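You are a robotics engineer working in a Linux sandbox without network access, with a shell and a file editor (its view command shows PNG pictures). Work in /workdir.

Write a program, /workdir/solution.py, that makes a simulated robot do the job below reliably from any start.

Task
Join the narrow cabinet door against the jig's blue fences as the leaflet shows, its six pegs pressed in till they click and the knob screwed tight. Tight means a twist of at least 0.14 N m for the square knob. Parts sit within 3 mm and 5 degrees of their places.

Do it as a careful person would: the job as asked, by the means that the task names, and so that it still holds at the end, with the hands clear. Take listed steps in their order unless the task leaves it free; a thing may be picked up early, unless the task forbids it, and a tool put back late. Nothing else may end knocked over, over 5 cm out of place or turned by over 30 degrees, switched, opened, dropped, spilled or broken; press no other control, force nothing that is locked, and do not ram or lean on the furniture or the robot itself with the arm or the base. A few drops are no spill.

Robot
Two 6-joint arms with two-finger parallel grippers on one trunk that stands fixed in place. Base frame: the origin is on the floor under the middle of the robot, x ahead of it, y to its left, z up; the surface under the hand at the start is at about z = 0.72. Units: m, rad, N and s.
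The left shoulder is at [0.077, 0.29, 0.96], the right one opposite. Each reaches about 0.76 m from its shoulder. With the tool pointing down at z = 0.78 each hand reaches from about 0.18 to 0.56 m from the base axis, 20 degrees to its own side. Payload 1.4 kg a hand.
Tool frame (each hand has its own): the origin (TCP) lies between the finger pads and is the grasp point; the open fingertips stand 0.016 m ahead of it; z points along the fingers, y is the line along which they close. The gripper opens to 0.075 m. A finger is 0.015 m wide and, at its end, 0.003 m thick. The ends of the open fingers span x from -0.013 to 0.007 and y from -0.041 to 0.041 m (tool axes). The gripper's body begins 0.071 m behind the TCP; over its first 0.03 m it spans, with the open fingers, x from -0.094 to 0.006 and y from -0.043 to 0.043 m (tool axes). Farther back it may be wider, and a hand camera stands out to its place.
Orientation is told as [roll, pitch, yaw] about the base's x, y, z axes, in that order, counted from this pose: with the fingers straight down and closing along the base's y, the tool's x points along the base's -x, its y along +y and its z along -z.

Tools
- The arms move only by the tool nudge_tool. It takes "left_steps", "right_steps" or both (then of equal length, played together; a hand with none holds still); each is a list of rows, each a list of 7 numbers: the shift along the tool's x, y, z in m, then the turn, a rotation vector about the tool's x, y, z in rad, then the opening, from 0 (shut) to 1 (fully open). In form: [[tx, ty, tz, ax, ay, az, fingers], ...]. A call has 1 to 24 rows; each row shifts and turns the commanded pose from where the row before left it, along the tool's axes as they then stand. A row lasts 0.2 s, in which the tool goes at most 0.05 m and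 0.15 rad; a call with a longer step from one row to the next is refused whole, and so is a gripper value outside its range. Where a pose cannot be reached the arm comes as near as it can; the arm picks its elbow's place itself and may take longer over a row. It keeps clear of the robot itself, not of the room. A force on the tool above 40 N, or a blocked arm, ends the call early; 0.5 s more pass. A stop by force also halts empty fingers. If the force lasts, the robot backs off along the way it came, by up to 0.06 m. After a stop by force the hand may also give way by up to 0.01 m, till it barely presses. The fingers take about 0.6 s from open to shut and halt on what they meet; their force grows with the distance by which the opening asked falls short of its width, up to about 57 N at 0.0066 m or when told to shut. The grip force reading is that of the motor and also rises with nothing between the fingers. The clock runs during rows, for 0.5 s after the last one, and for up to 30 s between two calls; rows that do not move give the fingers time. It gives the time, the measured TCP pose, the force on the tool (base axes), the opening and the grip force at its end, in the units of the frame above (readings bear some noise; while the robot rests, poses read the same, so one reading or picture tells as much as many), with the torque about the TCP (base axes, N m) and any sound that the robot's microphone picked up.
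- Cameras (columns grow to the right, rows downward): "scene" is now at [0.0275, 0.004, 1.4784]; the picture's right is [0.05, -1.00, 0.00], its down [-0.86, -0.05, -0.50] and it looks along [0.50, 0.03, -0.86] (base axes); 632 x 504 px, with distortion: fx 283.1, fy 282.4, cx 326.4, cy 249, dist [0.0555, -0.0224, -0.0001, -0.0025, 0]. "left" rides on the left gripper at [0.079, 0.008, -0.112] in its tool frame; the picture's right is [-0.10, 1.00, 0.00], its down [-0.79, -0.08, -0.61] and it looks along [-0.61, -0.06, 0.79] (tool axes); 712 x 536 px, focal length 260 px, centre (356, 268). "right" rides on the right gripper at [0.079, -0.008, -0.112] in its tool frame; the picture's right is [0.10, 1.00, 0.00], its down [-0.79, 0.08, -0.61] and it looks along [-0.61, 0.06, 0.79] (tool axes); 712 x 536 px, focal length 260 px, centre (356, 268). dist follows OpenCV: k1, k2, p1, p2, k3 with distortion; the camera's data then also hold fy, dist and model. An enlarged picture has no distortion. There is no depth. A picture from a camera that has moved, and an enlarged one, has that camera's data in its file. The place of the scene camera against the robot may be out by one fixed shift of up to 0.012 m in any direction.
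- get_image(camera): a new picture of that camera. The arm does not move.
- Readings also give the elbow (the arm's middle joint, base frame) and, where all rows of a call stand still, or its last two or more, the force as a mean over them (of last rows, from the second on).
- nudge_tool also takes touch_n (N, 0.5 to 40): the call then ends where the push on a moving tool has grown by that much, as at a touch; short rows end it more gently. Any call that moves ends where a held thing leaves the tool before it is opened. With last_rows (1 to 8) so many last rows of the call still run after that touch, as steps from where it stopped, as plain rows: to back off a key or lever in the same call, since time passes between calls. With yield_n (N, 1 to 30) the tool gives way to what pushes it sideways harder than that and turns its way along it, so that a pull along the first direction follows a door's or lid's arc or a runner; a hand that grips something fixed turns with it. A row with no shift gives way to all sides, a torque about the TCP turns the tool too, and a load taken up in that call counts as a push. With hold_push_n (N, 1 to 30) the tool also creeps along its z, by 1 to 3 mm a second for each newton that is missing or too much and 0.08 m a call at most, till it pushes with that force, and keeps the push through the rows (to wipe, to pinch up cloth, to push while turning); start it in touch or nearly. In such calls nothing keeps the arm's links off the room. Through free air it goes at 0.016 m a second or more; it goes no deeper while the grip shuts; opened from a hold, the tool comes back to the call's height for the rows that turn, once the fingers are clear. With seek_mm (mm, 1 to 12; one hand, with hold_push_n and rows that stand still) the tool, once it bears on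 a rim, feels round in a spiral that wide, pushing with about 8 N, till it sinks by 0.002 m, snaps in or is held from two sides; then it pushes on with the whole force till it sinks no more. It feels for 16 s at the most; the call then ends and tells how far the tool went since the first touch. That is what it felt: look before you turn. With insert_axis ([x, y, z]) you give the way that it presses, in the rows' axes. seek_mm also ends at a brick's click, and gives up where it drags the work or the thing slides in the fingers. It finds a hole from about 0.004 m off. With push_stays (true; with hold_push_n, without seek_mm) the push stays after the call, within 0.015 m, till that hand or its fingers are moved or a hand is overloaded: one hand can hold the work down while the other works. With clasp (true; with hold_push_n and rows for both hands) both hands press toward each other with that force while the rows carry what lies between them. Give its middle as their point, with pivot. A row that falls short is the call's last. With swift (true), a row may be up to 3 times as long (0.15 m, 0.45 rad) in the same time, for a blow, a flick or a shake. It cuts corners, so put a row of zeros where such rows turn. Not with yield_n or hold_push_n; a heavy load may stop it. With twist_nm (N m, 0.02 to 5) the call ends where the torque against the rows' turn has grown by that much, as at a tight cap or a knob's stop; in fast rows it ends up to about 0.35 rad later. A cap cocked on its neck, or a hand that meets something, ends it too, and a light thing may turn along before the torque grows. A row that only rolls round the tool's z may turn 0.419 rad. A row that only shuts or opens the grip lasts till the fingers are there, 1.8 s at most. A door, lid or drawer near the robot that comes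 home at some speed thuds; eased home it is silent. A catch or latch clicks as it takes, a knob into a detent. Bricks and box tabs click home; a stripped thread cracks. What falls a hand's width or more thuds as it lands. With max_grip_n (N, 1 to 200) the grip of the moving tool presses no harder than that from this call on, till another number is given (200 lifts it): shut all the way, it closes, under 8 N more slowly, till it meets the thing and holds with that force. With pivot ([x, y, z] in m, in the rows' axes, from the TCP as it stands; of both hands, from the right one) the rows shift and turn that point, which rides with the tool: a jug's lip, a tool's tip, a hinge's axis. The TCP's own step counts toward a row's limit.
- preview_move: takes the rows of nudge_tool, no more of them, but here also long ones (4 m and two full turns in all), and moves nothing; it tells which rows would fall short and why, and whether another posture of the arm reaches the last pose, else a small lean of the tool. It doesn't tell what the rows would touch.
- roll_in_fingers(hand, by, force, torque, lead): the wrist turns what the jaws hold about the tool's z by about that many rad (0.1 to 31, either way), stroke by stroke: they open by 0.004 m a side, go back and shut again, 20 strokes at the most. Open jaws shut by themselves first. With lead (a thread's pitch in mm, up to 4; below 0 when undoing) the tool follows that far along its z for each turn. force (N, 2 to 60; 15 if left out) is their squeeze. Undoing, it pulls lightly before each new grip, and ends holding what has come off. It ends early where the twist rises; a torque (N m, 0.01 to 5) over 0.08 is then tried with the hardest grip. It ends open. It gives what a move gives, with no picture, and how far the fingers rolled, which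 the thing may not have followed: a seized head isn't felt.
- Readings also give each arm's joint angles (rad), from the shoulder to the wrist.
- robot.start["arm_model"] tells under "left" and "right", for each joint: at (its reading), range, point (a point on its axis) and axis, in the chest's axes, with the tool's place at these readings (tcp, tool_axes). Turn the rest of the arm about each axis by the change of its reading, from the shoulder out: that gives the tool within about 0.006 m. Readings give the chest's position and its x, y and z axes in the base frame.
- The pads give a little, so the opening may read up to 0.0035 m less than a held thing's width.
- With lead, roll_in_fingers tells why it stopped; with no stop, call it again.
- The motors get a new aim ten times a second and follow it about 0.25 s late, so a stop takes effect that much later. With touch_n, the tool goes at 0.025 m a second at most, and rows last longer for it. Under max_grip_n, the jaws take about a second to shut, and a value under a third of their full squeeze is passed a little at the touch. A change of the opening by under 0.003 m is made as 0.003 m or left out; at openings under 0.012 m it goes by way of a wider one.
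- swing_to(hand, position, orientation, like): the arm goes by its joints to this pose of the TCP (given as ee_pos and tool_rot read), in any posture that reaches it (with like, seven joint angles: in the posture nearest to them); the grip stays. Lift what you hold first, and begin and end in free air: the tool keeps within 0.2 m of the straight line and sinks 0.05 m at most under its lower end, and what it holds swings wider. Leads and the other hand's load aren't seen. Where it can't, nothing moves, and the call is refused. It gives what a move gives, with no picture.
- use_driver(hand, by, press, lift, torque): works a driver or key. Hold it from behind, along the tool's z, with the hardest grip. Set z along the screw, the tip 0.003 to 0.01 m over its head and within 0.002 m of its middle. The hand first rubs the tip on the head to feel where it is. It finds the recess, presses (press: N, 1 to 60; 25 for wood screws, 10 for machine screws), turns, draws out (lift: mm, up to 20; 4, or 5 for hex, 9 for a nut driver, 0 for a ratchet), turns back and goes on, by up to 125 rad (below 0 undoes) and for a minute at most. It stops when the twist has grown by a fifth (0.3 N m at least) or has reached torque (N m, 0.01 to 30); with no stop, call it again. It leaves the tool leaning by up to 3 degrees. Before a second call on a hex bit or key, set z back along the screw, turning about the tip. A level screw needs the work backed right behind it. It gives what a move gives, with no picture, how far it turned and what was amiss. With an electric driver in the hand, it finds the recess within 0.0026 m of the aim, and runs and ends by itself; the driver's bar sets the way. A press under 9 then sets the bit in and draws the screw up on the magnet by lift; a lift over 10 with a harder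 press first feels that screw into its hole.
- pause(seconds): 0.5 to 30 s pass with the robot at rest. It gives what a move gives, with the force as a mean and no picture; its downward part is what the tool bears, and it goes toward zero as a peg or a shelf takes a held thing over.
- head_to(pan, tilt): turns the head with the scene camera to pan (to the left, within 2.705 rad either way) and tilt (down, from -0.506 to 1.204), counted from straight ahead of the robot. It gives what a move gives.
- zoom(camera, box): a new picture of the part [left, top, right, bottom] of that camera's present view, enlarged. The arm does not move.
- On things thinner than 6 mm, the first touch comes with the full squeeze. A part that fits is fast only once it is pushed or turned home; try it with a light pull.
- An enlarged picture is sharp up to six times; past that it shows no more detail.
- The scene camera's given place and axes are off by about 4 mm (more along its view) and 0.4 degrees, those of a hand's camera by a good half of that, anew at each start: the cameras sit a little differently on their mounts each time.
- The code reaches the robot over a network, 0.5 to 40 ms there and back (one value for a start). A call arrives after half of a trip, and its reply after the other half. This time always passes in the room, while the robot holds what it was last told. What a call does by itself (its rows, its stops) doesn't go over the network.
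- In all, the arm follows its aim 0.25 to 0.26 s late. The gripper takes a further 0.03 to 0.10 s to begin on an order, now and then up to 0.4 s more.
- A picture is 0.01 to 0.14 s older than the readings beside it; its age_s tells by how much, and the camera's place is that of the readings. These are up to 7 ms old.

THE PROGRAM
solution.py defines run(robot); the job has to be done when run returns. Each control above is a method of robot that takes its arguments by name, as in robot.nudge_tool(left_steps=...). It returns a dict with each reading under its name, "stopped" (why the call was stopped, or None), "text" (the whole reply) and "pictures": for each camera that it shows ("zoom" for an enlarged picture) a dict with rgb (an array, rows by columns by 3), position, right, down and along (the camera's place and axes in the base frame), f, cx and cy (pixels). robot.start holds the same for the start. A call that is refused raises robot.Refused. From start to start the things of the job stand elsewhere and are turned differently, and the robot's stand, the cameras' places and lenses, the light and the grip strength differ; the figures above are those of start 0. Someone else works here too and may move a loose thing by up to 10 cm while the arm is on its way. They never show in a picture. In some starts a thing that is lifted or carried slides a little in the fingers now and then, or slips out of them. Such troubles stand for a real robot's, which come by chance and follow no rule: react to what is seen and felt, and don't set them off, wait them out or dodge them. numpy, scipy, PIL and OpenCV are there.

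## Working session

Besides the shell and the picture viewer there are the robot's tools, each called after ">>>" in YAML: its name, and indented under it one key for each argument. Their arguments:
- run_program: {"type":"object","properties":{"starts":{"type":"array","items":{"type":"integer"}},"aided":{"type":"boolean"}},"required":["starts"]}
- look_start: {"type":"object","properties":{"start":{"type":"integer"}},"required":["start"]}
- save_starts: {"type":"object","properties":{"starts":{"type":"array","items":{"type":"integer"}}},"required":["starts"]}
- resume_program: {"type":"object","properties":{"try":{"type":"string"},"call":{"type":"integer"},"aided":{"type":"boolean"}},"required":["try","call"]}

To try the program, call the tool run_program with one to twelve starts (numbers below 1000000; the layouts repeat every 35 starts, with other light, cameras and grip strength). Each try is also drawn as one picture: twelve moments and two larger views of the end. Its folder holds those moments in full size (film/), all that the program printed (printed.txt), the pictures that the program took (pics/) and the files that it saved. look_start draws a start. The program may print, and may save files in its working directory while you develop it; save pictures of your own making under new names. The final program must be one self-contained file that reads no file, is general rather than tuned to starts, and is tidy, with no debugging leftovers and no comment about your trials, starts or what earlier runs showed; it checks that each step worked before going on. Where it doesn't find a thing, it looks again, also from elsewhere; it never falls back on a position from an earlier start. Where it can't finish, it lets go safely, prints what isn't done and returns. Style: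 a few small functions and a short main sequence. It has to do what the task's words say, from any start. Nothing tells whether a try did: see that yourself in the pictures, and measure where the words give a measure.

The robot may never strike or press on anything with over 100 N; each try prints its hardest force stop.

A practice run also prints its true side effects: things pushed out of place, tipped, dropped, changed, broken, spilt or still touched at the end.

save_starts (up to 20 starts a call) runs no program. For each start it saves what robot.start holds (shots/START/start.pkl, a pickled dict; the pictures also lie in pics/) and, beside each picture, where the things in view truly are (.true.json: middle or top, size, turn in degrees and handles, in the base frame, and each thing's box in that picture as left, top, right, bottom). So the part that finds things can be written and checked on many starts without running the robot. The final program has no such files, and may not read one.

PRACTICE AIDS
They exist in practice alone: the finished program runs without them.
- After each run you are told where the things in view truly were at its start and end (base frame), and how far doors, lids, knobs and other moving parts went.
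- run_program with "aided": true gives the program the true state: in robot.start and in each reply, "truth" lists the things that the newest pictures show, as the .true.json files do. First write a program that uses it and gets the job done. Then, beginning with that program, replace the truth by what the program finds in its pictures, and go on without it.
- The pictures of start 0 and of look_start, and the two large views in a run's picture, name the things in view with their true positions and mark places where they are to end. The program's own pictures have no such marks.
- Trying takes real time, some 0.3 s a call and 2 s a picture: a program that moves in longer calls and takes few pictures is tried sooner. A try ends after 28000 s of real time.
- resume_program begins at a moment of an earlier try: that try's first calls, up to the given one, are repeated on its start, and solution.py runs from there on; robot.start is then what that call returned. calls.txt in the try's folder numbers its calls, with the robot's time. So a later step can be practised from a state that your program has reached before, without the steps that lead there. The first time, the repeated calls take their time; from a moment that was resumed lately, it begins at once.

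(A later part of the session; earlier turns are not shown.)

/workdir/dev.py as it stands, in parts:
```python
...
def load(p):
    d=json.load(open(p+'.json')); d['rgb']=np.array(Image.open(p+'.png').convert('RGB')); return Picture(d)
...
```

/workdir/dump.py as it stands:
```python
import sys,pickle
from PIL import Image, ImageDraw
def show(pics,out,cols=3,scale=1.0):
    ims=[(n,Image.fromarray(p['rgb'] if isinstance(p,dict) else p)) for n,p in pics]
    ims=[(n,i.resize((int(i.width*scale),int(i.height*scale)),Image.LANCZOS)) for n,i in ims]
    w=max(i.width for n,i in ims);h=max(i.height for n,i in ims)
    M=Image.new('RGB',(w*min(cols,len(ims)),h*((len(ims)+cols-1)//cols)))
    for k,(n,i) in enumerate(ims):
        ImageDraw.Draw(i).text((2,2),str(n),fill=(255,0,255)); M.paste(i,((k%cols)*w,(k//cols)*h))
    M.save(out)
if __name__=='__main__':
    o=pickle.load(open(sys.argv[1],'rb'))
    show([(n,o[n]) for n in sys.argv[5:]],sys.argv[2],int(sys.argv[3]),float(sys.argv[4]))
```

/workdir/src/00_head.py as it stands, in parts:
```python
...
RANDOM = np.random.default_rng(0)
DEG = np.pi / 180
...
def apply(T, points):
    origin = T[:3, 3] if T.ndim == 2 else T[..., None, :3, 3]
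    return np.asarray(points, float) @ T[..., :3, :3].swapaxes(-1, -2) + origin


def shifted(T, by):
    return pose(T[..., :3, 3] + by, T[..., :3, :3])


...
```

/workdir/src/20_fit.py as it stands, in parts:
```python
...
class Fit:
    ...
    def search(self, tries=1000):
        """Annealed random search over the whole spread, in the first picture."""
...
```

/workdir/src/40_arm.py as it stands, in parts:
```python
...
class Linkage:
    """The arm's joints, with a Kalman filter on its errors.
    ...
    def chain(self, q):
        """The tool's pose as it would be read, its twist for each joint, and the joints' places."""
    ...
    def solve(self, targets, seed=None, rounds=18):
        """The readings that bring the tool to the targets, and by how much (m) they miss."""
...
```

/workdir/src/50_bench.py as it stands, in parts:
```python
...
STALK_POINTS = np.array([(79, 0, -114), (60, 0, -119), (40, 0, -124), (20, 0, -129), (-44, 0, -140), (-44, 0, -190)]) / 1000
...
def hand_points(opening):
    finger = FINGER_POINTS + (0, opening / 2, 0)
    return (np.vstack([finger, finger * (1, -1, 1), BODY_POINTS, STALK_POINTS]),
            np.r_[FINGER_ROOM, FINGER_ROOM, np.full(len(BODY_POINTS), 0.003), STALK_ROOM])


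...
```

>>> run_program:
  starts: [0,1]

```text
start 0: the program ran to its end; ended at 5 s after 72 calls; force stops 0; side effects: none; picture: runs/022_start0/film.png
truly, at the start (base frame, m): door stile middle [0.411, 0.11, 0.729], turned -90.0 degrees; door stile middle [0.344, 0.085, 0.729], turned 87.0 degrees; door rail middle [0.398, 0.464, 0.729], turned -99.0 degrees; door rail middle [0.378, 0.33, 0.729], turned -107.0 degrees; knob rail middle [0.51, 0.411, 0.735], turned 42.0 degrees; raised panel middle [0.399, -0.322, 0.729], turned -159.0 degrees; raised panel middle [0.452, -0.163, 0.729], turned -57.0 degrees; walnut peg middle [0.573, -0.091, 0.727], turned 126.0 degrees; walnut peg middle [0.55, -0.18, 0.737], turned -90.0 degrees; walnut peg middle [0.497, -0.301, 0.727], turned 64.0 degrees; walnut peg middle [0.61, -0.093, 0.727], turned -129.0 degrees; walnut peg middle [0.6, -0.18, 0.737], turned -90.0 degrees; walnut peg middle [0.6, -0.226, 0.737], turned -90.0 degrees; square knob middle [0.665, 0.387, 0.732], turned 21.0 degrees; peg holder middle [0.575, -0.18, 0.729], turned -90.0 degrees
truly, at the end (base frame, m): door stile middle [0.411, 0.11, 0.729], turned -90.0 degrees; door stile middle [0.344, 0.085, 0.729], turned 87.0 degrees; door rail middle [0.398, 0.464, 0.729], turned -99.0 degrees; door rail middle [0.378, 0.33, 0.729], turned -107.0 degrees; knob rail middle [0.51, 0.411, 0.735], turned 42.0 degrees; raised panel middle [0.399, -0.322, 0.729], turned -159.0 degrees; raised panel middle [0.452, -0.163, 0.729], turned -57.0 degrees; walnut peg middle [0.573, -0.091, 0.727], turned 126.0 degrees; walnut peg middle [0.55, -0.18, 0.737], turned -90.0 degrees; walnut peg middle [0.497, -0.301,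 0.727], turned 64.0 degrees; walnut peg middle [0.61, -0.093, 0.727], turned -129.0 degrees; walnut peg middle [0.6, -0.18, 0.737], turned -90.0 degrees; walnut peg middle [0.6, -0.226, 0.737], turned -90.0 degrees; square knob middle [0.665, 0.387, 0.732], turned 21.0 degrees

start 1: the program ran to its end; ended at 4 s after 72 calls; force stops 0; side effects: none; picture: runs/022_start1/film.png
truly, at the start (base frame, m): door stile middle [0.365, 0.084, 0.729], turned -88.0 degrees; door stile middle [0.292, 0.078, 0.729], turned 86.0 degrees; door rail middle [0.306, 0.455, 0.729], turned 23.0 degrees; door rail middle [0.313, 0.331, 0.729], turned 179.0 degrees; knob rail middle [0.403, 0.358, 0.735], turned 38.0 degrees; raised panel middle [0.647, -0.318, 0.729], turned -133.0 degrees; raised panel middle [0.319, -0.181, 0.729], turned 40.0 degrees; walnut peg middle [0.423, -0.126, 0.727], turned 111.0 degrees; walnut peg middle [0.462, -0.189, 0.727], turned -80.0 degrees; walnut peg middle [0.43, -0.266, 0.727], turned -115.0 degrees; walnut peg middle [0.495, -0.1, 0.727], turned -14.0 degrees; walnut peg middle [0.619, -0.16, 0.737], turned -72.0 degrees; walnut peg middle [0.633, -0.203, 0.737], turned -72.0 degrees; square knob middle [0.426, 0.462, 0.732], turned -118.0 degrees; small teal t-shirt middle [0.487, -0.611, 0.746], its own corners (two of the hem, then the upper outer ends) [[0.505, -0.619, 0.721], [0.471, -0.56, 0.721], [0.449, -0.524, 0.725], [0.553, -0.684, 0.721]], the middle of its top edge [0.487, -0.496, 0.721], 24% lying open
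truly, at the end (base frame, m): door stile middle [0.365, 0.084, 0.729], turned -88.0 degrees; door stile middle [0.292, 0.078, 0.729], turned 86.0 degrees; door rail middle [0.306, 0.455, 0.729], turned 23.0 degrees; door rail middle [0.313, 0.331, 0.729], turned 179.0 degrees; knob rail middle [0.403, 0.358, 0.735], turned 38.0 degrees; raised panel middle [0.647, -0.318, 0.729], turned -133.0 degrees; raised panel middle [0.319, -0.181, 0.729], turned 40.0 degrees; walnut peg middle [0.423, -0.126, 0.727], turned 111.0 degrees; walnut peg middle [0.462, -0.189, 0.727], turned -80.0 degrees; walnut peg middle [0.43, -0.266, 0.727], turned -115.0 degrees; walnut peg middle [0.495, -0.1, 0.727], turned -14.0 degrees; walnut peg middle [0.619, -0.16, 0.737], turned -72.0 degrees; walnut peg middle [0.633, -0.203, 0.737], turned -72.0 degrees; square knob middle [0.426, 0.462, 0.732], turned -118.0 degrees; small teal t-shirt middle [0.487, -0.611, 0.746], its own corners (two of the hem, then the upper outer ends) [[0.505, -0.619, 0.721], [0.471, -0.56, 0.721], [0.449, -0.524, 0.725], [0.553, -0.684, 0.721]], the middle of its top edge [0.487, -0.496, 0.721], 24% lying open
```

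```bash
cd /workdir && python3 - <<'E'
import pickle
o=pickle.load(open('runs/022_start0/out.pkl','rb'))
for s,P,a,t,d in o[:4]: print(s,a,t[:500].replace('\n',' / '),d,'\n')
import re,collections
c=collections.Counter()
for n in (0,1):
  for s,P,a,t,d in pickle.load(open(f'runs/022_start{n}/out.pkl','rb')):
    for l in t.split('\n'): c[re.sub(r'[-\d.]+','#',l)[:150]]+=1
for k,v in c.most_common(14): print(v,k)
E
```

```text
left (np.float64(0.7761821957042958), 0.6525050370498093, np.float64(-0.055887740528849705)) left hand would fall short: row 8, 9, 10, 11, 12, 13, 14, 15, 16, 17, 18, 19, 20, 21, 22, 23, 24 (row 8: the arm would meet the robot's body; short by 0.004 m and 0.0 rad; no clear posture reaches the last pose from here) {'stopped': None, 'left hand would fall short': "row 8, 9, 10, 11, 12, 13, 14, 15, 16, 17, 18, 19, 20, 21, 22, 23, 24 (row 8: the arm would meet the robot's body; short by 0.004 m and 0.0 rad; no clear posture reaches the last pose from here)"} 

right (np.float64(2.408183041250939), -0.5618309859169691, np.float64(0.36265181366914034)) right hand would fall short: row 1, 2, 3, 4, 5, 6, 7, 8, 9, 10, 11, 12, 13, 14, 15, 16, 17, 18, 19, 20, 21, 22, 23, 24 (row 1: joint 6 at its end (1 is at the shoulder); short by 0.323 m and 1.571 rad; no clear posture reaches the last pose from here) {'stopped': None, 'right hand would fall short': 'row 1, 2, 3, 4, 5, 6, 7, 8, 9, 10, 11, 12, 13, 14, 15, 16, 17, 18, 19, 20, 21, 22, 23, 24 (row 1: joint 6 at its end (1 is at the shoulder); short by 0.323 m and 1.571 rad; no clear posture reaches the last pose from here)'} 

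left (np.float64(-0.2845199164577912), 0.32980743888504715, np.float64(-0.38141186975578645)) left hand would fall short: row 8, 9, 10, 11, 12, 13, 14, 15, 16, 17, 18, 19, 20, 21, 22, 23, 24 (row 8: the arm would meet the robot's body; short by 0.007 m and 0.0 rad; no clear posture reaches the last pose from here) {'stopped': None, 'left hand would fall short': "row 8, 9, 10, 11, 12, 13, 14, 15, 16, 17, 18, 19, 20, 21, 22, 23, 24 (row 8: the arm would meet the robot's body; short by 0.007 m and 0.0 rad; no clear posture reaches the last pose from here)"} 

right (np.float64(-2.0471975145362453), 0.40281022949142886, np.float64(0.0)) right hand would fall short: row 12, 13, 14, 15, 16, 17, 18, 19, 20, 21, 22, 23, 24 (row 12: the arm would meet the robot's body; short by 0.004 m and 0.0 rad; no clear posture reaches the last pose from here) {'stopped': None, 'right hand would fall short': "row 12, 13, 14, 15, 16, 17, 18, 19, 20, 21, 22, 23, 24 (row 12: the arm would meet the robot's body; short by 0.004 m and 0.0 rad; no clear posture reaches the last pose from here)"} 

15 right hand would fall short: row #, #, #, #, #, #, #, #, #, #, # (row #: the arm would meet the robot's body; short by # m and # rad; no clear posture
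13 left hand would fall short: row #, #, #, #, #, #, #, #, #, #, # (row #: the arm would meet the robot's body; short by # m and # rad; no clear posture 
10 left hand would fall short: row #, #, #, #, #, #, #, #, #, #, #, # (row #: the arm would meet the robot's body; short by # m and # rad; no clear postu
9 right hand would fall short: row #, #, #, #, #, #, #, #, #, #, #, #, #, # (row #: the arm would meet the robot's body; short by # m and # rad; no clea
7 right hand would fall short: row #, #, #, #, #, #, #, #, #, #, #, # (row #: the arm would meet the robot's body; short by # m and # rad; no clear post
7 left hand would fall short: row #, #, #, #, #, #, #, #, #, #, #, #, #, #, # (row #: the arm would meet the robot's body; short by # m and # rad; no cl
5 left hand would fall short: row #, #, #, #, #, #, #, #, #, #, #, #, # (row #: the arm would meet the robot's body; short by # m and # rad; no clear po
4 left hand would fall short: row #, #, #, #, #, #, #, #, #, #, #, #, #, #, #, #, # (row #: the arm would meet the robot's body; short by # m and # rad;
4 right hand would fall short: row #, #, #, #, #, #, #, #, #, #, #, #, #, #, #, #, #, #, #, #, #, #, #, # (row #: joint # at its end (# is at the should
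4 right hand would fall short: row #, #, #, #, #, #, #, #, #, #, #, #, # (row #: the arm would meet the robot's body; short by # m and # rad; no clear p
4 left hand would fall short: row #, #, #, #, #, #, #, #, # (row #: the arm would meet the robot's body; short by # m and # rad; no clear posture reache
4 left hand would fall short: row #, #, #, #, #, #, #, #, #, # (row #: the arm would meet the robot's body; short by # m and # rad; no clear posture rea
4 right hand would fall short: row #, #, #, #, #, #, #, #, #, # (row #: the arm would meet the robot's body; short by # m and # rad; no clear posture re
4 left hand would fall short: row #, #, #, #, #, #, #, #, #, #, #, #, #, #, #, #, #, #, #, #, #, #, #, # (row #: joint # at its end (# is at the shoulde
```

```bash
cd /workdir && cat > t_self.py <<'E'
exec(open('dev.py').read())
import re
D=[]
for n in (0,1):
  for s,P,a,t,d in pickle.load(open(f'runs/022_start{n}/out.pkl','rb')):
    m=re.search(r"\(row (\d+): the arm would meet the robot's body; short by ([\d.]+)",t)
    if m and int(m[1])>2: 
        T=shifted(P[int(m[1])],(float(m[2]),0,0)); D.append((s,T,a))
print(len(D))
T=np.array([d[1] for d in D])
from scipy.optimize import least_squares
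def boxd(p,x1,z0,z1):
    dx=p[...,0]-x1; dz=np.maximum(z0-p[...,2],p[...,2]-z1)
    return np.hypot(np.maximum(dx,0),np.maximum(dz,0))+np.minimum(np.maximum(dx,dz),0)
def model(v):
    x1,z0=.152,v[0]
    s=np.linspace(0,1,12)[:,None]
    body=np.array([-.044,0,-v[1]])*(1-s)+np.array([-.044,0,-.19])*s
    g=(boxd(apply(T,body),x1,z0,v[7])-v[2]).min(1)
    c=boxd(apply(T,[(v[3],0,v[4])]),x1,z0,v[7])[:,0]-v[5]
    f=boxd(apply(T,[(0,0,0),(-.01,0,-.04)]),x1,z0,v[7]).min(1)-v[6]
    return np.c_[g,c,f]
best=None
for k in range(30):
    v0=np.array([.85,.1,.07,.079,-.112,.03,.02,.95])+RANDOM.normal(size=8)*[.05,.02,.01,.005,.005,.01,.01,.02]
    r=least_squares(lambda v:model(v).min(1),v0,loss='soft_l1',f_scale=.003)
    if best is None or r.cost<best.cost: best=r
print(best.x.round(3)); M=model(best.x); print(np.percentile(M.min(1)*1000,[0,5,25,50,75,95,100]).round(1),np.bincount(M.argmin(1)))
for d,m in sorted(zip(D,M),key=lambda x:-abs(x[1].min()))[:14]: print(d[0],d[1][:3,3].round(3),(np.array(d[2])/DEG).round(),(m*1000).round())
E
python3 t_self.py
```

```text
121
[ 12.39   0.05  11.55   0.04  -0.11  11.55   0.02 -10.7 ]
[-2.9 -2.  -1.1 -0.   1.1  2.6  3.8] [107  14]
left [0.23 0.02 0.73] [ 19. -10.   0.] [    4.     7. 11599.]
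left [ 0.23 -0.03  0.78] [-74.  15.   0.] [    3.    33. 11551.]
right [ 0.23 -0.29  0.78] [81. -5.  0.] [    3.    50. 11553.]
right [ 0.25 -0.41  0.73] [-123.  -10.    0.] [    3.     7. 11599.]
left [0.23 0.27 0.78] [65. 14.  0.] [    3.    34. 11551.]
left [0.23 0.34 0.73] [-79. -29.  26.] [   -3.     1. 11610.]
right [ 0.17 -0.41  0.78] [ 1. -5.  0.] [    3.    49. 11553.]
right [ 0.19 -0.06  0.78] [10.  5. -4.] [   -3.    42. 11551.]
right [ 0.23 -0.37  0.73] [-94. -15.   0.] [   -3.     8. 11601.]
right [ 0.23 -0.07  0.73] [77. -9.  0.] [    3.     7. 11599.]
right [ 0.17 -0.27  0.73] [ 53. -35.   0.] [   -3.     4. 11610.]
left [0.27 0.36 0.73] [ 23.  -8. -27.] [    2.     3. 11603.]
right [ 0.19 -0.4   0.73] [ 9. 13. 13.] [    2.     8. 11597.]
right [ 0.23 -0.12  0.78] [90. 13.  0.] [    2.    35. 11551.]
```

```bash
cd /workdir && cat >> t_self.py <<'E'
print('plane')
def model(v):
    v=v.reshape(-1,3)
    return apply(T,np.c_[v[:,0],0*v[:,0],v[:,1]])[...,0]-v[:,2]
for K in (2,3,4):
    best=None
    for k in range(40):
        v0=(np.array([[-.044,-.1,.22],[.079,-.112,.18],[-.044,-.19,.2],[0,0,.15]])[:K]+RANDOM.normal(size=(K,3))*.02).ravel()
        r=least_squares(lambda v:model(v).min(1),v0,loss='soft_l1',f_scale=.003)
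        if best is None or r.cost<best.cost: best=r
    print(best.x.reshape(-1,3).round(3)); M=model(best.x); print(np.percentile(M.min(1)*1000,[0,5,25,50,75,95,100]).round(1),np.bincount(M.argmin(1)))
for d in sorted(D,key=lambda d:d[1][0,3])[:8]: print(d[0],d[1][:3,3].round(3),(np.array(d[2])/DEG).round())
E
python3 t_self.py | sed -n '/plane/,$p'
```

```text
plane
[[-0.04 -0.07  0.23]
 [ 0.09 -0.13  0.17]]
[-85.8 -59.2  -9.    0.3   5.7  16.9  18.7] [60 61]
[[-0.02 -0.08  0.23]
 [ 0.08 -0.13  0.17]
 [-0.07 -0.06  0.23]]
[-84.2 -59.  -11.9   0.7   3.6  15.3  17.9] [34 58 29]
[[-0.07 -0.06  0.23]
 [ 0.08 -0.13  0.17]
 [-0.02 -0.08  0.23]
 [-0.    0.02  0.15]]
[-84.  -58.9 -12.2   0.6   3.6  15.3  17.9] [30 58 33]
left [0.14 0.4  0.73] [ 25. -33.   0.]
left [0.15 0.27 0.73] [ 11. -31.   0.]
right [ 0.16 -0.24  0.73] [ 47. -40.   0.]
right [ 0.17 -0.01  0.73] [-14. -18.   0.]
left [0.17 0.33 0.73] [ 27. -32.   0.]
right [ 0.17 -0.27  0.73] [ 53. -35.   0.]
right [ 0.17 -0.36  0.78] [ -3. -21.   0.]
right [ 0.17 -0.41  0.78] [ 1. -5.  0.]
```

```bash
cd /workdir && python3 - <<'E'
src=open('t_self.py').read().split('def model')[0]
exec(src)
def boxd(p,x1,z0,z1):
    dx=p[...,0]-x1; dz=np.maximum(z0-p[...,2],p[...,2]-z1)
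    return np.hypot(np.maximum(dx,0),np.maximum(dz,0))+np.minimum(np.maximum(dx,dz),0)
def model(v):
    s=np.linspace(0,1,12)[:,None]
    body=np.array([-.044,0,-v[1]])*(1-s)+np.array([-.044,0,-.19])*s
    g=(boxd(apply(T,body),v[6],v[0],1.0)-v[2]).min(1)
    c=boxd(apply(T,[(v[3],0,v[4])]),v[6],v[0],1.0)[:,0]-v[5]
    return np.c_[g,c]
best=None
lo=[.6,.03,.02,.05,-.15,0,.1]; hi=[.93,.18,.1,.11,-.08,.06,.2]
for k in range(30):
    r=least_squares(lambda v:model(v).min(1),RANDOM.uniform(lo,hi),bounds=(lo,hi),loss='soft_l1',f_scale=.003)
    if best is None or r.cost<best.cost: best=r
print(best.x.round(3)); M=model(best.x); print(np.percentile(M.min(1)*1000,[0,5,25,50,75,95,100]).round(1),np.bincount(M.argmin(1)))
for d,m in sorted(zip(D,M),key=lambda x:-abs(x[1].min()))[:24]: print(d[0],d[1][:3,3].round(3),(np.array(d[2])/DEG).round(),(m*1000).round())
E
```

```text
121
[ 0.89  0.08  0.03  0.05 -0.13  0.02  0.2 ]
[-59.3 -40.7 -15.6   0.4   8.8  27.5  45.8] [65 56]
right [ 0.22 -0.42  0.73] [26. 31.  0.] [-59.  49.]
right [ 0.17 -0.36  0.78] [ -3. -21.   0.] [ 26. -49.]
right [ 0.18 -0.22  0.78] [-15.  -8.   0.] [ 12. -47.]
right [ 0.2  -0.35  0.73] [ 75. -33.  23.] [60. 46.]
right [ 0.17 -0.41  0.78] [ 1. -5.  0.] [ -2. -45.]
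right [ 0.24 -0.01  0.73] [102.  -1. -16.] [-44.  14.]
left [0.24 0.28 0.73] [-76.  38.  13.] [-43.  64.]
right [0.17 0.04 0.78] [1. 1. 0.] [-12. -41.]
right [ 0.2  -0.05  0.78] [26.  2.  0.] [  6. -40.]
right [ 0.23 -0.28  0.73] [62. 44.  0.] [-39.  76.]
left [ 0.23 -0.04  0.73] [-116.   43.    0.] [ 39. 111.]
right [ 0.28 -0.38  0.73] [ 6. 46.  0.] [-38.  80.]
right [ 0.22 -0.24  0.78] [-46.   3.   6.] [  1. -38.]
right [ 0.19 -0.06  0.78] [10.  5. -4.] [-15. -36.]
left [0.29 0.14 0.73] [-16.  19. -22.] [61. 36.]
left [0.21 0.44 0.73] [-40.   8.  14.] [-36.  15.]
right [0.29 0.09 0.73] [ 20.  42. -19.] [-36.  75.]
left [0.24 0.17 0.73] [-52.  38.   0.] [-35.  64.]
left [0.21 0.06 0.78] [39.  6.  0.] [  4. -35.]
left [0.2  0.06 0.78] [19.  7.  0.] [ -9. -34.]
left [ 0.28 -0.    0.73] [22. 43.  0.] [-34.  73.]
left [0.23 0.01 0.73] [-61.  37.   0.] [-33.  62.]
left [0.31 0.2  0.73] [-12.  28.   0.] [33. 43.]
left [0.3  0.04 0.73] [-15.  21.   0.] [46. 32.]
```

```bash
cd /workdir && python3 - <<'E'
src=open('t_self.py').read().split('def model')[0]
exec(src)
start=pickle.load(open('shots/0/start.pkl','rb')); L={h:Linkage(start,h) for h in ('left','right')}
for l in L.values(): l.errors=l.errors*0
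rows=[]
for s,Tt,a in D:
    q,m=L[s].solve(Tt,None,40); p=L[s].chain(q)[2]
    cam=apply(Tt,(.079,0,-.112)); sg=1 if s=='left' else -1
    rows.append((round(Tt[1,3]*sg*1000),*(Tt[[0,2],3]*1000).round(),'|',*(np.array(a)/DEG*(sg,1,sg)).round(),'| cam',*(cam*(1000,sg*1000,1000)).round(),'| p4',*(p[3]*(1000,sg*1000,1000)).round(),'p5',*(p[4]*(1000,sg*1000,1000)).round(),'q',*(q[1:4]*100).round()))
for r in sorted(rows)[::2]: print(*[int(x) if not isinstance(x,str) else x for x in r])
E
```

```text
121
-90 286 735 | -20 42 19 | cam 157 -53 764 | p4 188 -88 950 p5 207 -145 892 q 90 168 25
-57 256 735 | -97 44 15 | cam 266 78 759 | p4 201 75 933 p5 243 8 907 q 65 239 -65
-55 228 735 | -89 20 0 | cam 227 57 813 | p4 218 -19 977 p5 244 -74 919 q 69 196 18
-48 256 735 | -122 16 0 | cam 313 43 820 | p4 253 -36 980 p5 278 -78 912 q 76 179 45
-40 288 780 | -38 43 0 | cam 183 44 808 | p4 200 53 988 p5 239 -15 958 q 47 230 -35
-36 174 780 | -1 1 0 | cam 93 -34 891 | p4 215 -37 1021 p5 232 -73 947 q 61 186 66
-30 256 735 | 43 3 0 | cam 194 -88 843 | p4 282 -6 977 p5 305 -38 903 q 74 185 56
-27 236 735 | -100 -13 0 | cam 245 25 861 | p4 228 -117 961 p5 237 -141 881 q 100 141 92
-19 314 780 | -7 30 7 | cam 190 -10 837 | p4 257 -18 1016 p5 287 -66 955 q 63 185 40
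-4 229 780 | -117 39 0 | cam 288 113 818 | p4 246 75 1008 p5 284 29 949 q 43 225 15
6 233 735 | -61 37 0 | cam 170 120 776 | p4 178 102 953 p5 217 36 918 q 51 254 -56
12 245 735 | -102 -1 16 | cam 229 94 844 | p4 185 -14 967 p5 204 -60 900 q 67 205 27
26 258 735 | -118 10 0 | cam 303 112 832 | p4 248 19 980 p5 273 -19 910 q 63 205 38
47 199 780 | -26 2 0 | cam 125 83 890 | p4 233 31 1022 p5 255 -4 949 q 46 211 54
55 225 780 | -99 3 -13 | cam 261 135 885 | p4 261 7 1018 p5 279 -18 939 q 58 194 74
57 187 780 | -10 5 4 | cam 99 67 885 | p4 214 43 1023 p5 235 8 949 q 40 220 53
66 225 735 | -77 -9 0 | cam 211 125 858 | p4 246 -11 965 p5 261 -35 886 q 74 193 63
79 318 780 | -12 38 0 | cam 189 105 819 | p4 223 122 1000 p5 273 68 959 q 32 248 -23
86 243 735 | 38 3 13 | cam 192 14 839 | p4 306 66 971 p5 322 51 890 q 66 205 66
115 260 735 | -124 12 0 | cam 317 198 828 | p4 254 110 981 p5 284 81 908 q 47 236 27
122 235 735 | -95 7 0 | cam 243 213 837 | p4 229 103 979 p5 259 68 909 q 45 241 20
129 268 735 | 22 2 0 | cam 191 98 844 | p4 303 143 977 p5 337 121 903 q 52 228 32
148 252 735 | -29 0 0 | cam 183 187 847 | p4 290 126 975 p5 322 103 901 q 53 229 33
163 241 735 | -113 33 0 | cam 291 279 787 | p4 261 211 973 p5 298 195 899 q 39 259 16
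175 243 735 | -52 38 0 | cam 163 279 774 | p4 163 248 953 p5 230 215 916 q 38 301 -87
192 188 735 | -36 -22 0 | cam 163 210 869 | p4 294 113 941 p5 300 108 857 q 68 224 62
198 284 735 | 44 37 -3 | cam 189 108 776 | p4 223 165 967 p5 261 133 899 q 40 262 -1
201 221 735 | 39 -2 21 | cam 187 122 842 | p4 319 175 959 p5 330 170 876 q 59 229 61
210 224 780 | 78 25 9 | cam 210 91 847 | p4 263 161 1017 p5 275 153 935 q 26 244 75
217 233 735 | -73 34 0 | cam 196 340 783 | p4 195 276 968 p5 253 266 909 q 26 293 -34
223 182 780 | 15 -8 0 | cam 121 207 902 | p4 254 237 1012 p5 283 228 934 q 16 262 47
226 285 735 | -5 10 0 | cam 188 235 832 | p4 288 228 979 p5 337 213 913 q 40 250 7
232 271 735 | 34 7 0 | cam 195 181 837 | p4 285 247 979 p5 329 237 909 q 38 254 14
237 219 780 | 46 3 -6 | cam 153 183 887 | p4 223 275 1021 p5 270 268 952 q -2 276 28
249 248 735 | -106 9 0 | cam 275 341 833 | p4 242 232 980 p5 280 218 907 q 29 269 15
267 169 735 | -53 -35 0 | cam 169 268 872 | p4 280 138 908 p5 274 143 824 q 77 233 63
271 236 735 | -95 -3 0 | cam 242 344 851 | p4 233 218 973 p5 267 202 898 q 33 271 13
274 229 780 | 65 14 0 | cam 185 180 870 | p4 225 277 1026 p5 269 271 955 q -4 275 35
279 244 735 | -76 38 13 | cam 204 404 774 | p4 177 331 961 p5 230 345 898 q 30 299 -37
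280 268 780 | 56 35 0 | cam 195 174 826 | p4 224 235 1015 p5 271 217 948 q 6 273 20
295 253 780 | 63 38 0 | cam 194 178 820 | p4 218 237 1012 p5 259 220 941 q 5 276 27
310 213 735 | 60 -13 0 | cam 187 265 862 | p4 266 384 960 p5 289 394 880 q 46 258 29
311 215 780 | 70 -6 7 | cam 206 243 899 | p4 267 366 1012 p5 293 374 933 q 20 257 54
317 225 735 | -11 -13 0 | cam 175 326 862 | p4 322 302 959 p5 343 302 878 q 54 241 43
326 166 735 | 27 -32 0 | cam 159 323 872 | p4 314 397 916 p5 309 395 832 q 73 235 62
331 224 735 | 68 2 0 | cam 193 255 845 | p4 238 367 976 p5 276 381 903 q 31 271 11
338 229 735 | -79 -29 26 | cam 168 342 858 | p4 203 208 920 p5 231 190 843 q 64 277 -20
345 231 735 | -37 -6 0 | cam 177 386 854 | p4 285 309 970 p5 318 310 893 q 41 257 24
351 197 735 | -75 -33 -23 | cam 248 369 861 | p4 315 227 900 p5 304 230 817 q 79 236 62
364 261 735 | 115 -1 0 | cam 293 294 849 | p4 241 407 974 p5 275 427 900 q 36 263 16
371 206 780 | 105 28 22 | cam 260 258 837 | p4 305 355 1003 p5 312 357 920 q 33 244 78
374 230 735 | 94 -15 0 | cam 233 328 864 | p4 234 469 957 p5 253 487 877 q 51 249 32
379 225 735 | -39 -28 26 | cam 174 343 857 | p4 301 258 919 p5 319 255 837 q 68 247 27
380 270 780 | 122 -12 0 | cam 299 333 906 | p4 232 447 1008 p5 260 471 933 q 24 254 39
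382 230 735 | 97 2 4 | cam 247 300 843 | p4 239 422 976 p5 269 442 901 q 36 260 22
400 228 735 | 72 -37 -20 | cam 185 417 864 | p4 258 571 898 p5 254 566 814 q 90 204 78
404 193 735 | -9 13 -13 | cam 96 440 824 | p4 207 442 977 p5 233 468 901 q 34 265 20
407 242 735 | 126 -32 -23 | cam 202 370 861 | p4 131 483 916 p5 145 519 842 q 66 266 -17
414 172 780 | -1 -5 0 | cam 103 415 898 | p4 235 416 1016 p5 263 434 939 q 16 260 45
436 244 780 | 133 23 0 | cam 323 351 853 | p4 266 422 1024 p5 294 439 947 q 22 247 54
445 208 780 | -48 -13 0 | cam 173 484 907 | p4 266 388 1006 p5 297 401 930 q 24 255 42
```

```bash
cd /workdir && python3 - <<'E'
src=open('t_self.py').read().split('def model')[0]
exec(src)
def boxd(p,x1,z0,z1):
    dx=p[...,0]-x1; dz=np.maximum(z0-p[...,2],p[...,2]-z1)
    return np.hypot(np.maximum(dx,0),np.maximum(dz,0))+np.minimum(np.maximum(dx,dz),0)
ok=np.array([abs(d[1][1,3])<.39 for d in D]); D=[d for d,o in zip(D,ok) if o]; T=T[ok]
def model(v):
    s=np.linspace(0,1,12)[:,None]; B=(v[0],v[1],v[2])
    body=np.array([-.044,0,-.10])*(1-s)+np.array([-.044,0,-.19])*s
    g=(boxd(apply(T,body),*B)-v[3]).min(1)
    c=boxd(apply(T,[(.079,0,-.112)]),*B)[:,0]-v[4]
    p=(boxd(apply(T,np.array([(x,y,z) for x in(-.094,-.044,.006) for y in np.linspace(-v[6],v[6],7) for z in (-.071,-.085,-.101)])),*B)-v[5]).min(1)
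    st=(boxd(apply(T,STALK_POINTS[1:4]),*B)-v[7]).min(1)
    return np.c_[g,c,p,st]
best=None
lo=[.14,.75,.82,.02,0,0,.03,0]; hi=[.19,.86,.9,.1,.05,.04,.07,.04]
for k in range(30):
    r=least_squares(lambda v:model(v).min(1),RANDOM.uniform(lo,hi),bounds=(lo,hi),loss='soft_l1',f_scale=.003)
    if best is None or r.cost<best.cost: best=r
print(best.x.round(3)); M=model(best.x); print(np.percentile(M.min(1)*1000,[0,5,25,50,75,95,100]).round(1),np.bincount(M.argmin(1)))
for d,m in sorted(zip(D,M),key=lambda x:-abs(x[1].min()))[:14]: print(d[0],d[1][:3,3].round(3),(np.array(d[2])/DEG).round(),(m*1000).round())
E
```

```text
121
[0.19 0.86 0.82 0.03 0.02 0.03 0.06 0.03]
[-12.6  -9.4  -3.    0.    3.8   8.9  15.5] [ 2  4 66 38]
left [0.23 0.06 0.78] [-99.   3. -13.] [54. 74. 15. 67.]
right [ 0.28 -0.38  0.73] [ 6. 46.  0.] [24. 80. 27. 15.]
left [0.28 0.07 0.78] [-43.  45.   0.] [ 62.  34.  -0. -13.]
left [ 0.23 -0.04  0.73] [-60.  13.   0.] [ 29.  10.  -2. -13.]
right [0.29 0.09 0.73] [ 20.  42. -19.] [22. 73. 30. 12.]
left [0.22 0.38 0.73] [-43.   9.   0.] [ 29.   4.  -0. -12.]
right [ 0.26 -0.28  0.78] [55. 38.  0.] [ 57.  18.  -2. -11.]
left [0.23 0.32 0.73] [-11. -13.   0.] [81. 19. 24. 10.]
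left [0.25 0.29 0.78] [63. 38.  0.] [ 59.  17.  -1. -10.]
left [ 0.29 -0.04  0.78] [-38.  43.   0.] [69. 29.  1. -9.]
left [0.23 0.34 0.73] [-79. -29.  26.] [-2. 15. 18. -9.]
left [0.31 0.2  0.73] [-12.  28.   0.] [85. 40. 43.  9.]
left [ 0.28 -0.    0.73] [22. 43.  0.] [33. 73. 18.  9.]
left [0.32 0.08 0.78] [-12.  38.   0.] [95. 18. 37. -9.]
```

```bash
cd /workdir && python3 - <<'E'
src=open('t_self.py').read().split('def model')[0]
exec(src)
def boxd(p,x1,z0,z1):
    dx=p[...,0]-x1; dz=np.maximum(z0-p[...,2],p[...,2]-z1)
    return np.hypot(np.maximum(dx,0),np.maximum(dz,0))+np.minimum(np.maximum(dx,dz),0)
ok=np.array([abs(d[1][1,3])<.39 for d in D]); D=[d for d,o in zip(D,ok) if o]; T=T[ok]
K=5
def model(v):
    B=v[:3]; s=v[3:].reshape(-1,4)
    pts=np.vstack([s[:,:3],s[:,:3]*(1,-1,1)]); r=np.r_[s[:,3],s[:,3]]
    return boxd(apply(T,pts),*B)-r
best=None
for k in range(25):
    v0=np.r_[.15,.83,.87,(np.array([[.079,0,-.112,.04],[.02,0,-.12,.04],[-.044,.03,-.09,.06],[-.044,0,-.16,.06],[-.01,.03,-.06,.04]])+RANDOM.normal(size=(5,4))*.01).ravel()]
    r=least_squares(lambda v:np.r_[model(v).min(1),(v-v0)*.03],v0,loss='soft_l1',f_scale=.003)
    if best is None or r.cost<best.cost: best=r
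print(best.x[:3].round(3),best.x[3:].reshape(-1,4).round(3)); M=model(best.x); print(np.percentile(M.min(1)*1000,[0,5,25,50,75,95,100]).round(1),np.bincount(M.argmin(1)%5))
P,R=hand_points(.05)
f=lambda v:(boxd(apply(T,P),*v[:3])-R).min(1)-v[3]
r=least_squares(f,[.16,.83,.87,.02],loss='soft_l1',f_scale=.003); print(r.x.round(3),np.percentile(r.fun*1000,[0,5,25,50,75,95,100]).round(1))
E
```

```text
121
[0.31 0.78 0.74] [[ 0.06  0.01 -0.11  0.03]
 [ 0.02 -0.   -0.11  0.06]
 [-0.03  0.02 -0.02  0.02]
 [-0.04  0.01 -0.17  0.06]
 [-0.    0.   -0.    0.04]]
[-0.1 -0.  -0.  -0.   0.   0.1  0.5] [  1   0   1   0 108]
[ 0.19  0.81  0.84 -0.01] [-23.9  -7.5  -2.7  -0.3   3.3  11.6  17.4]
```

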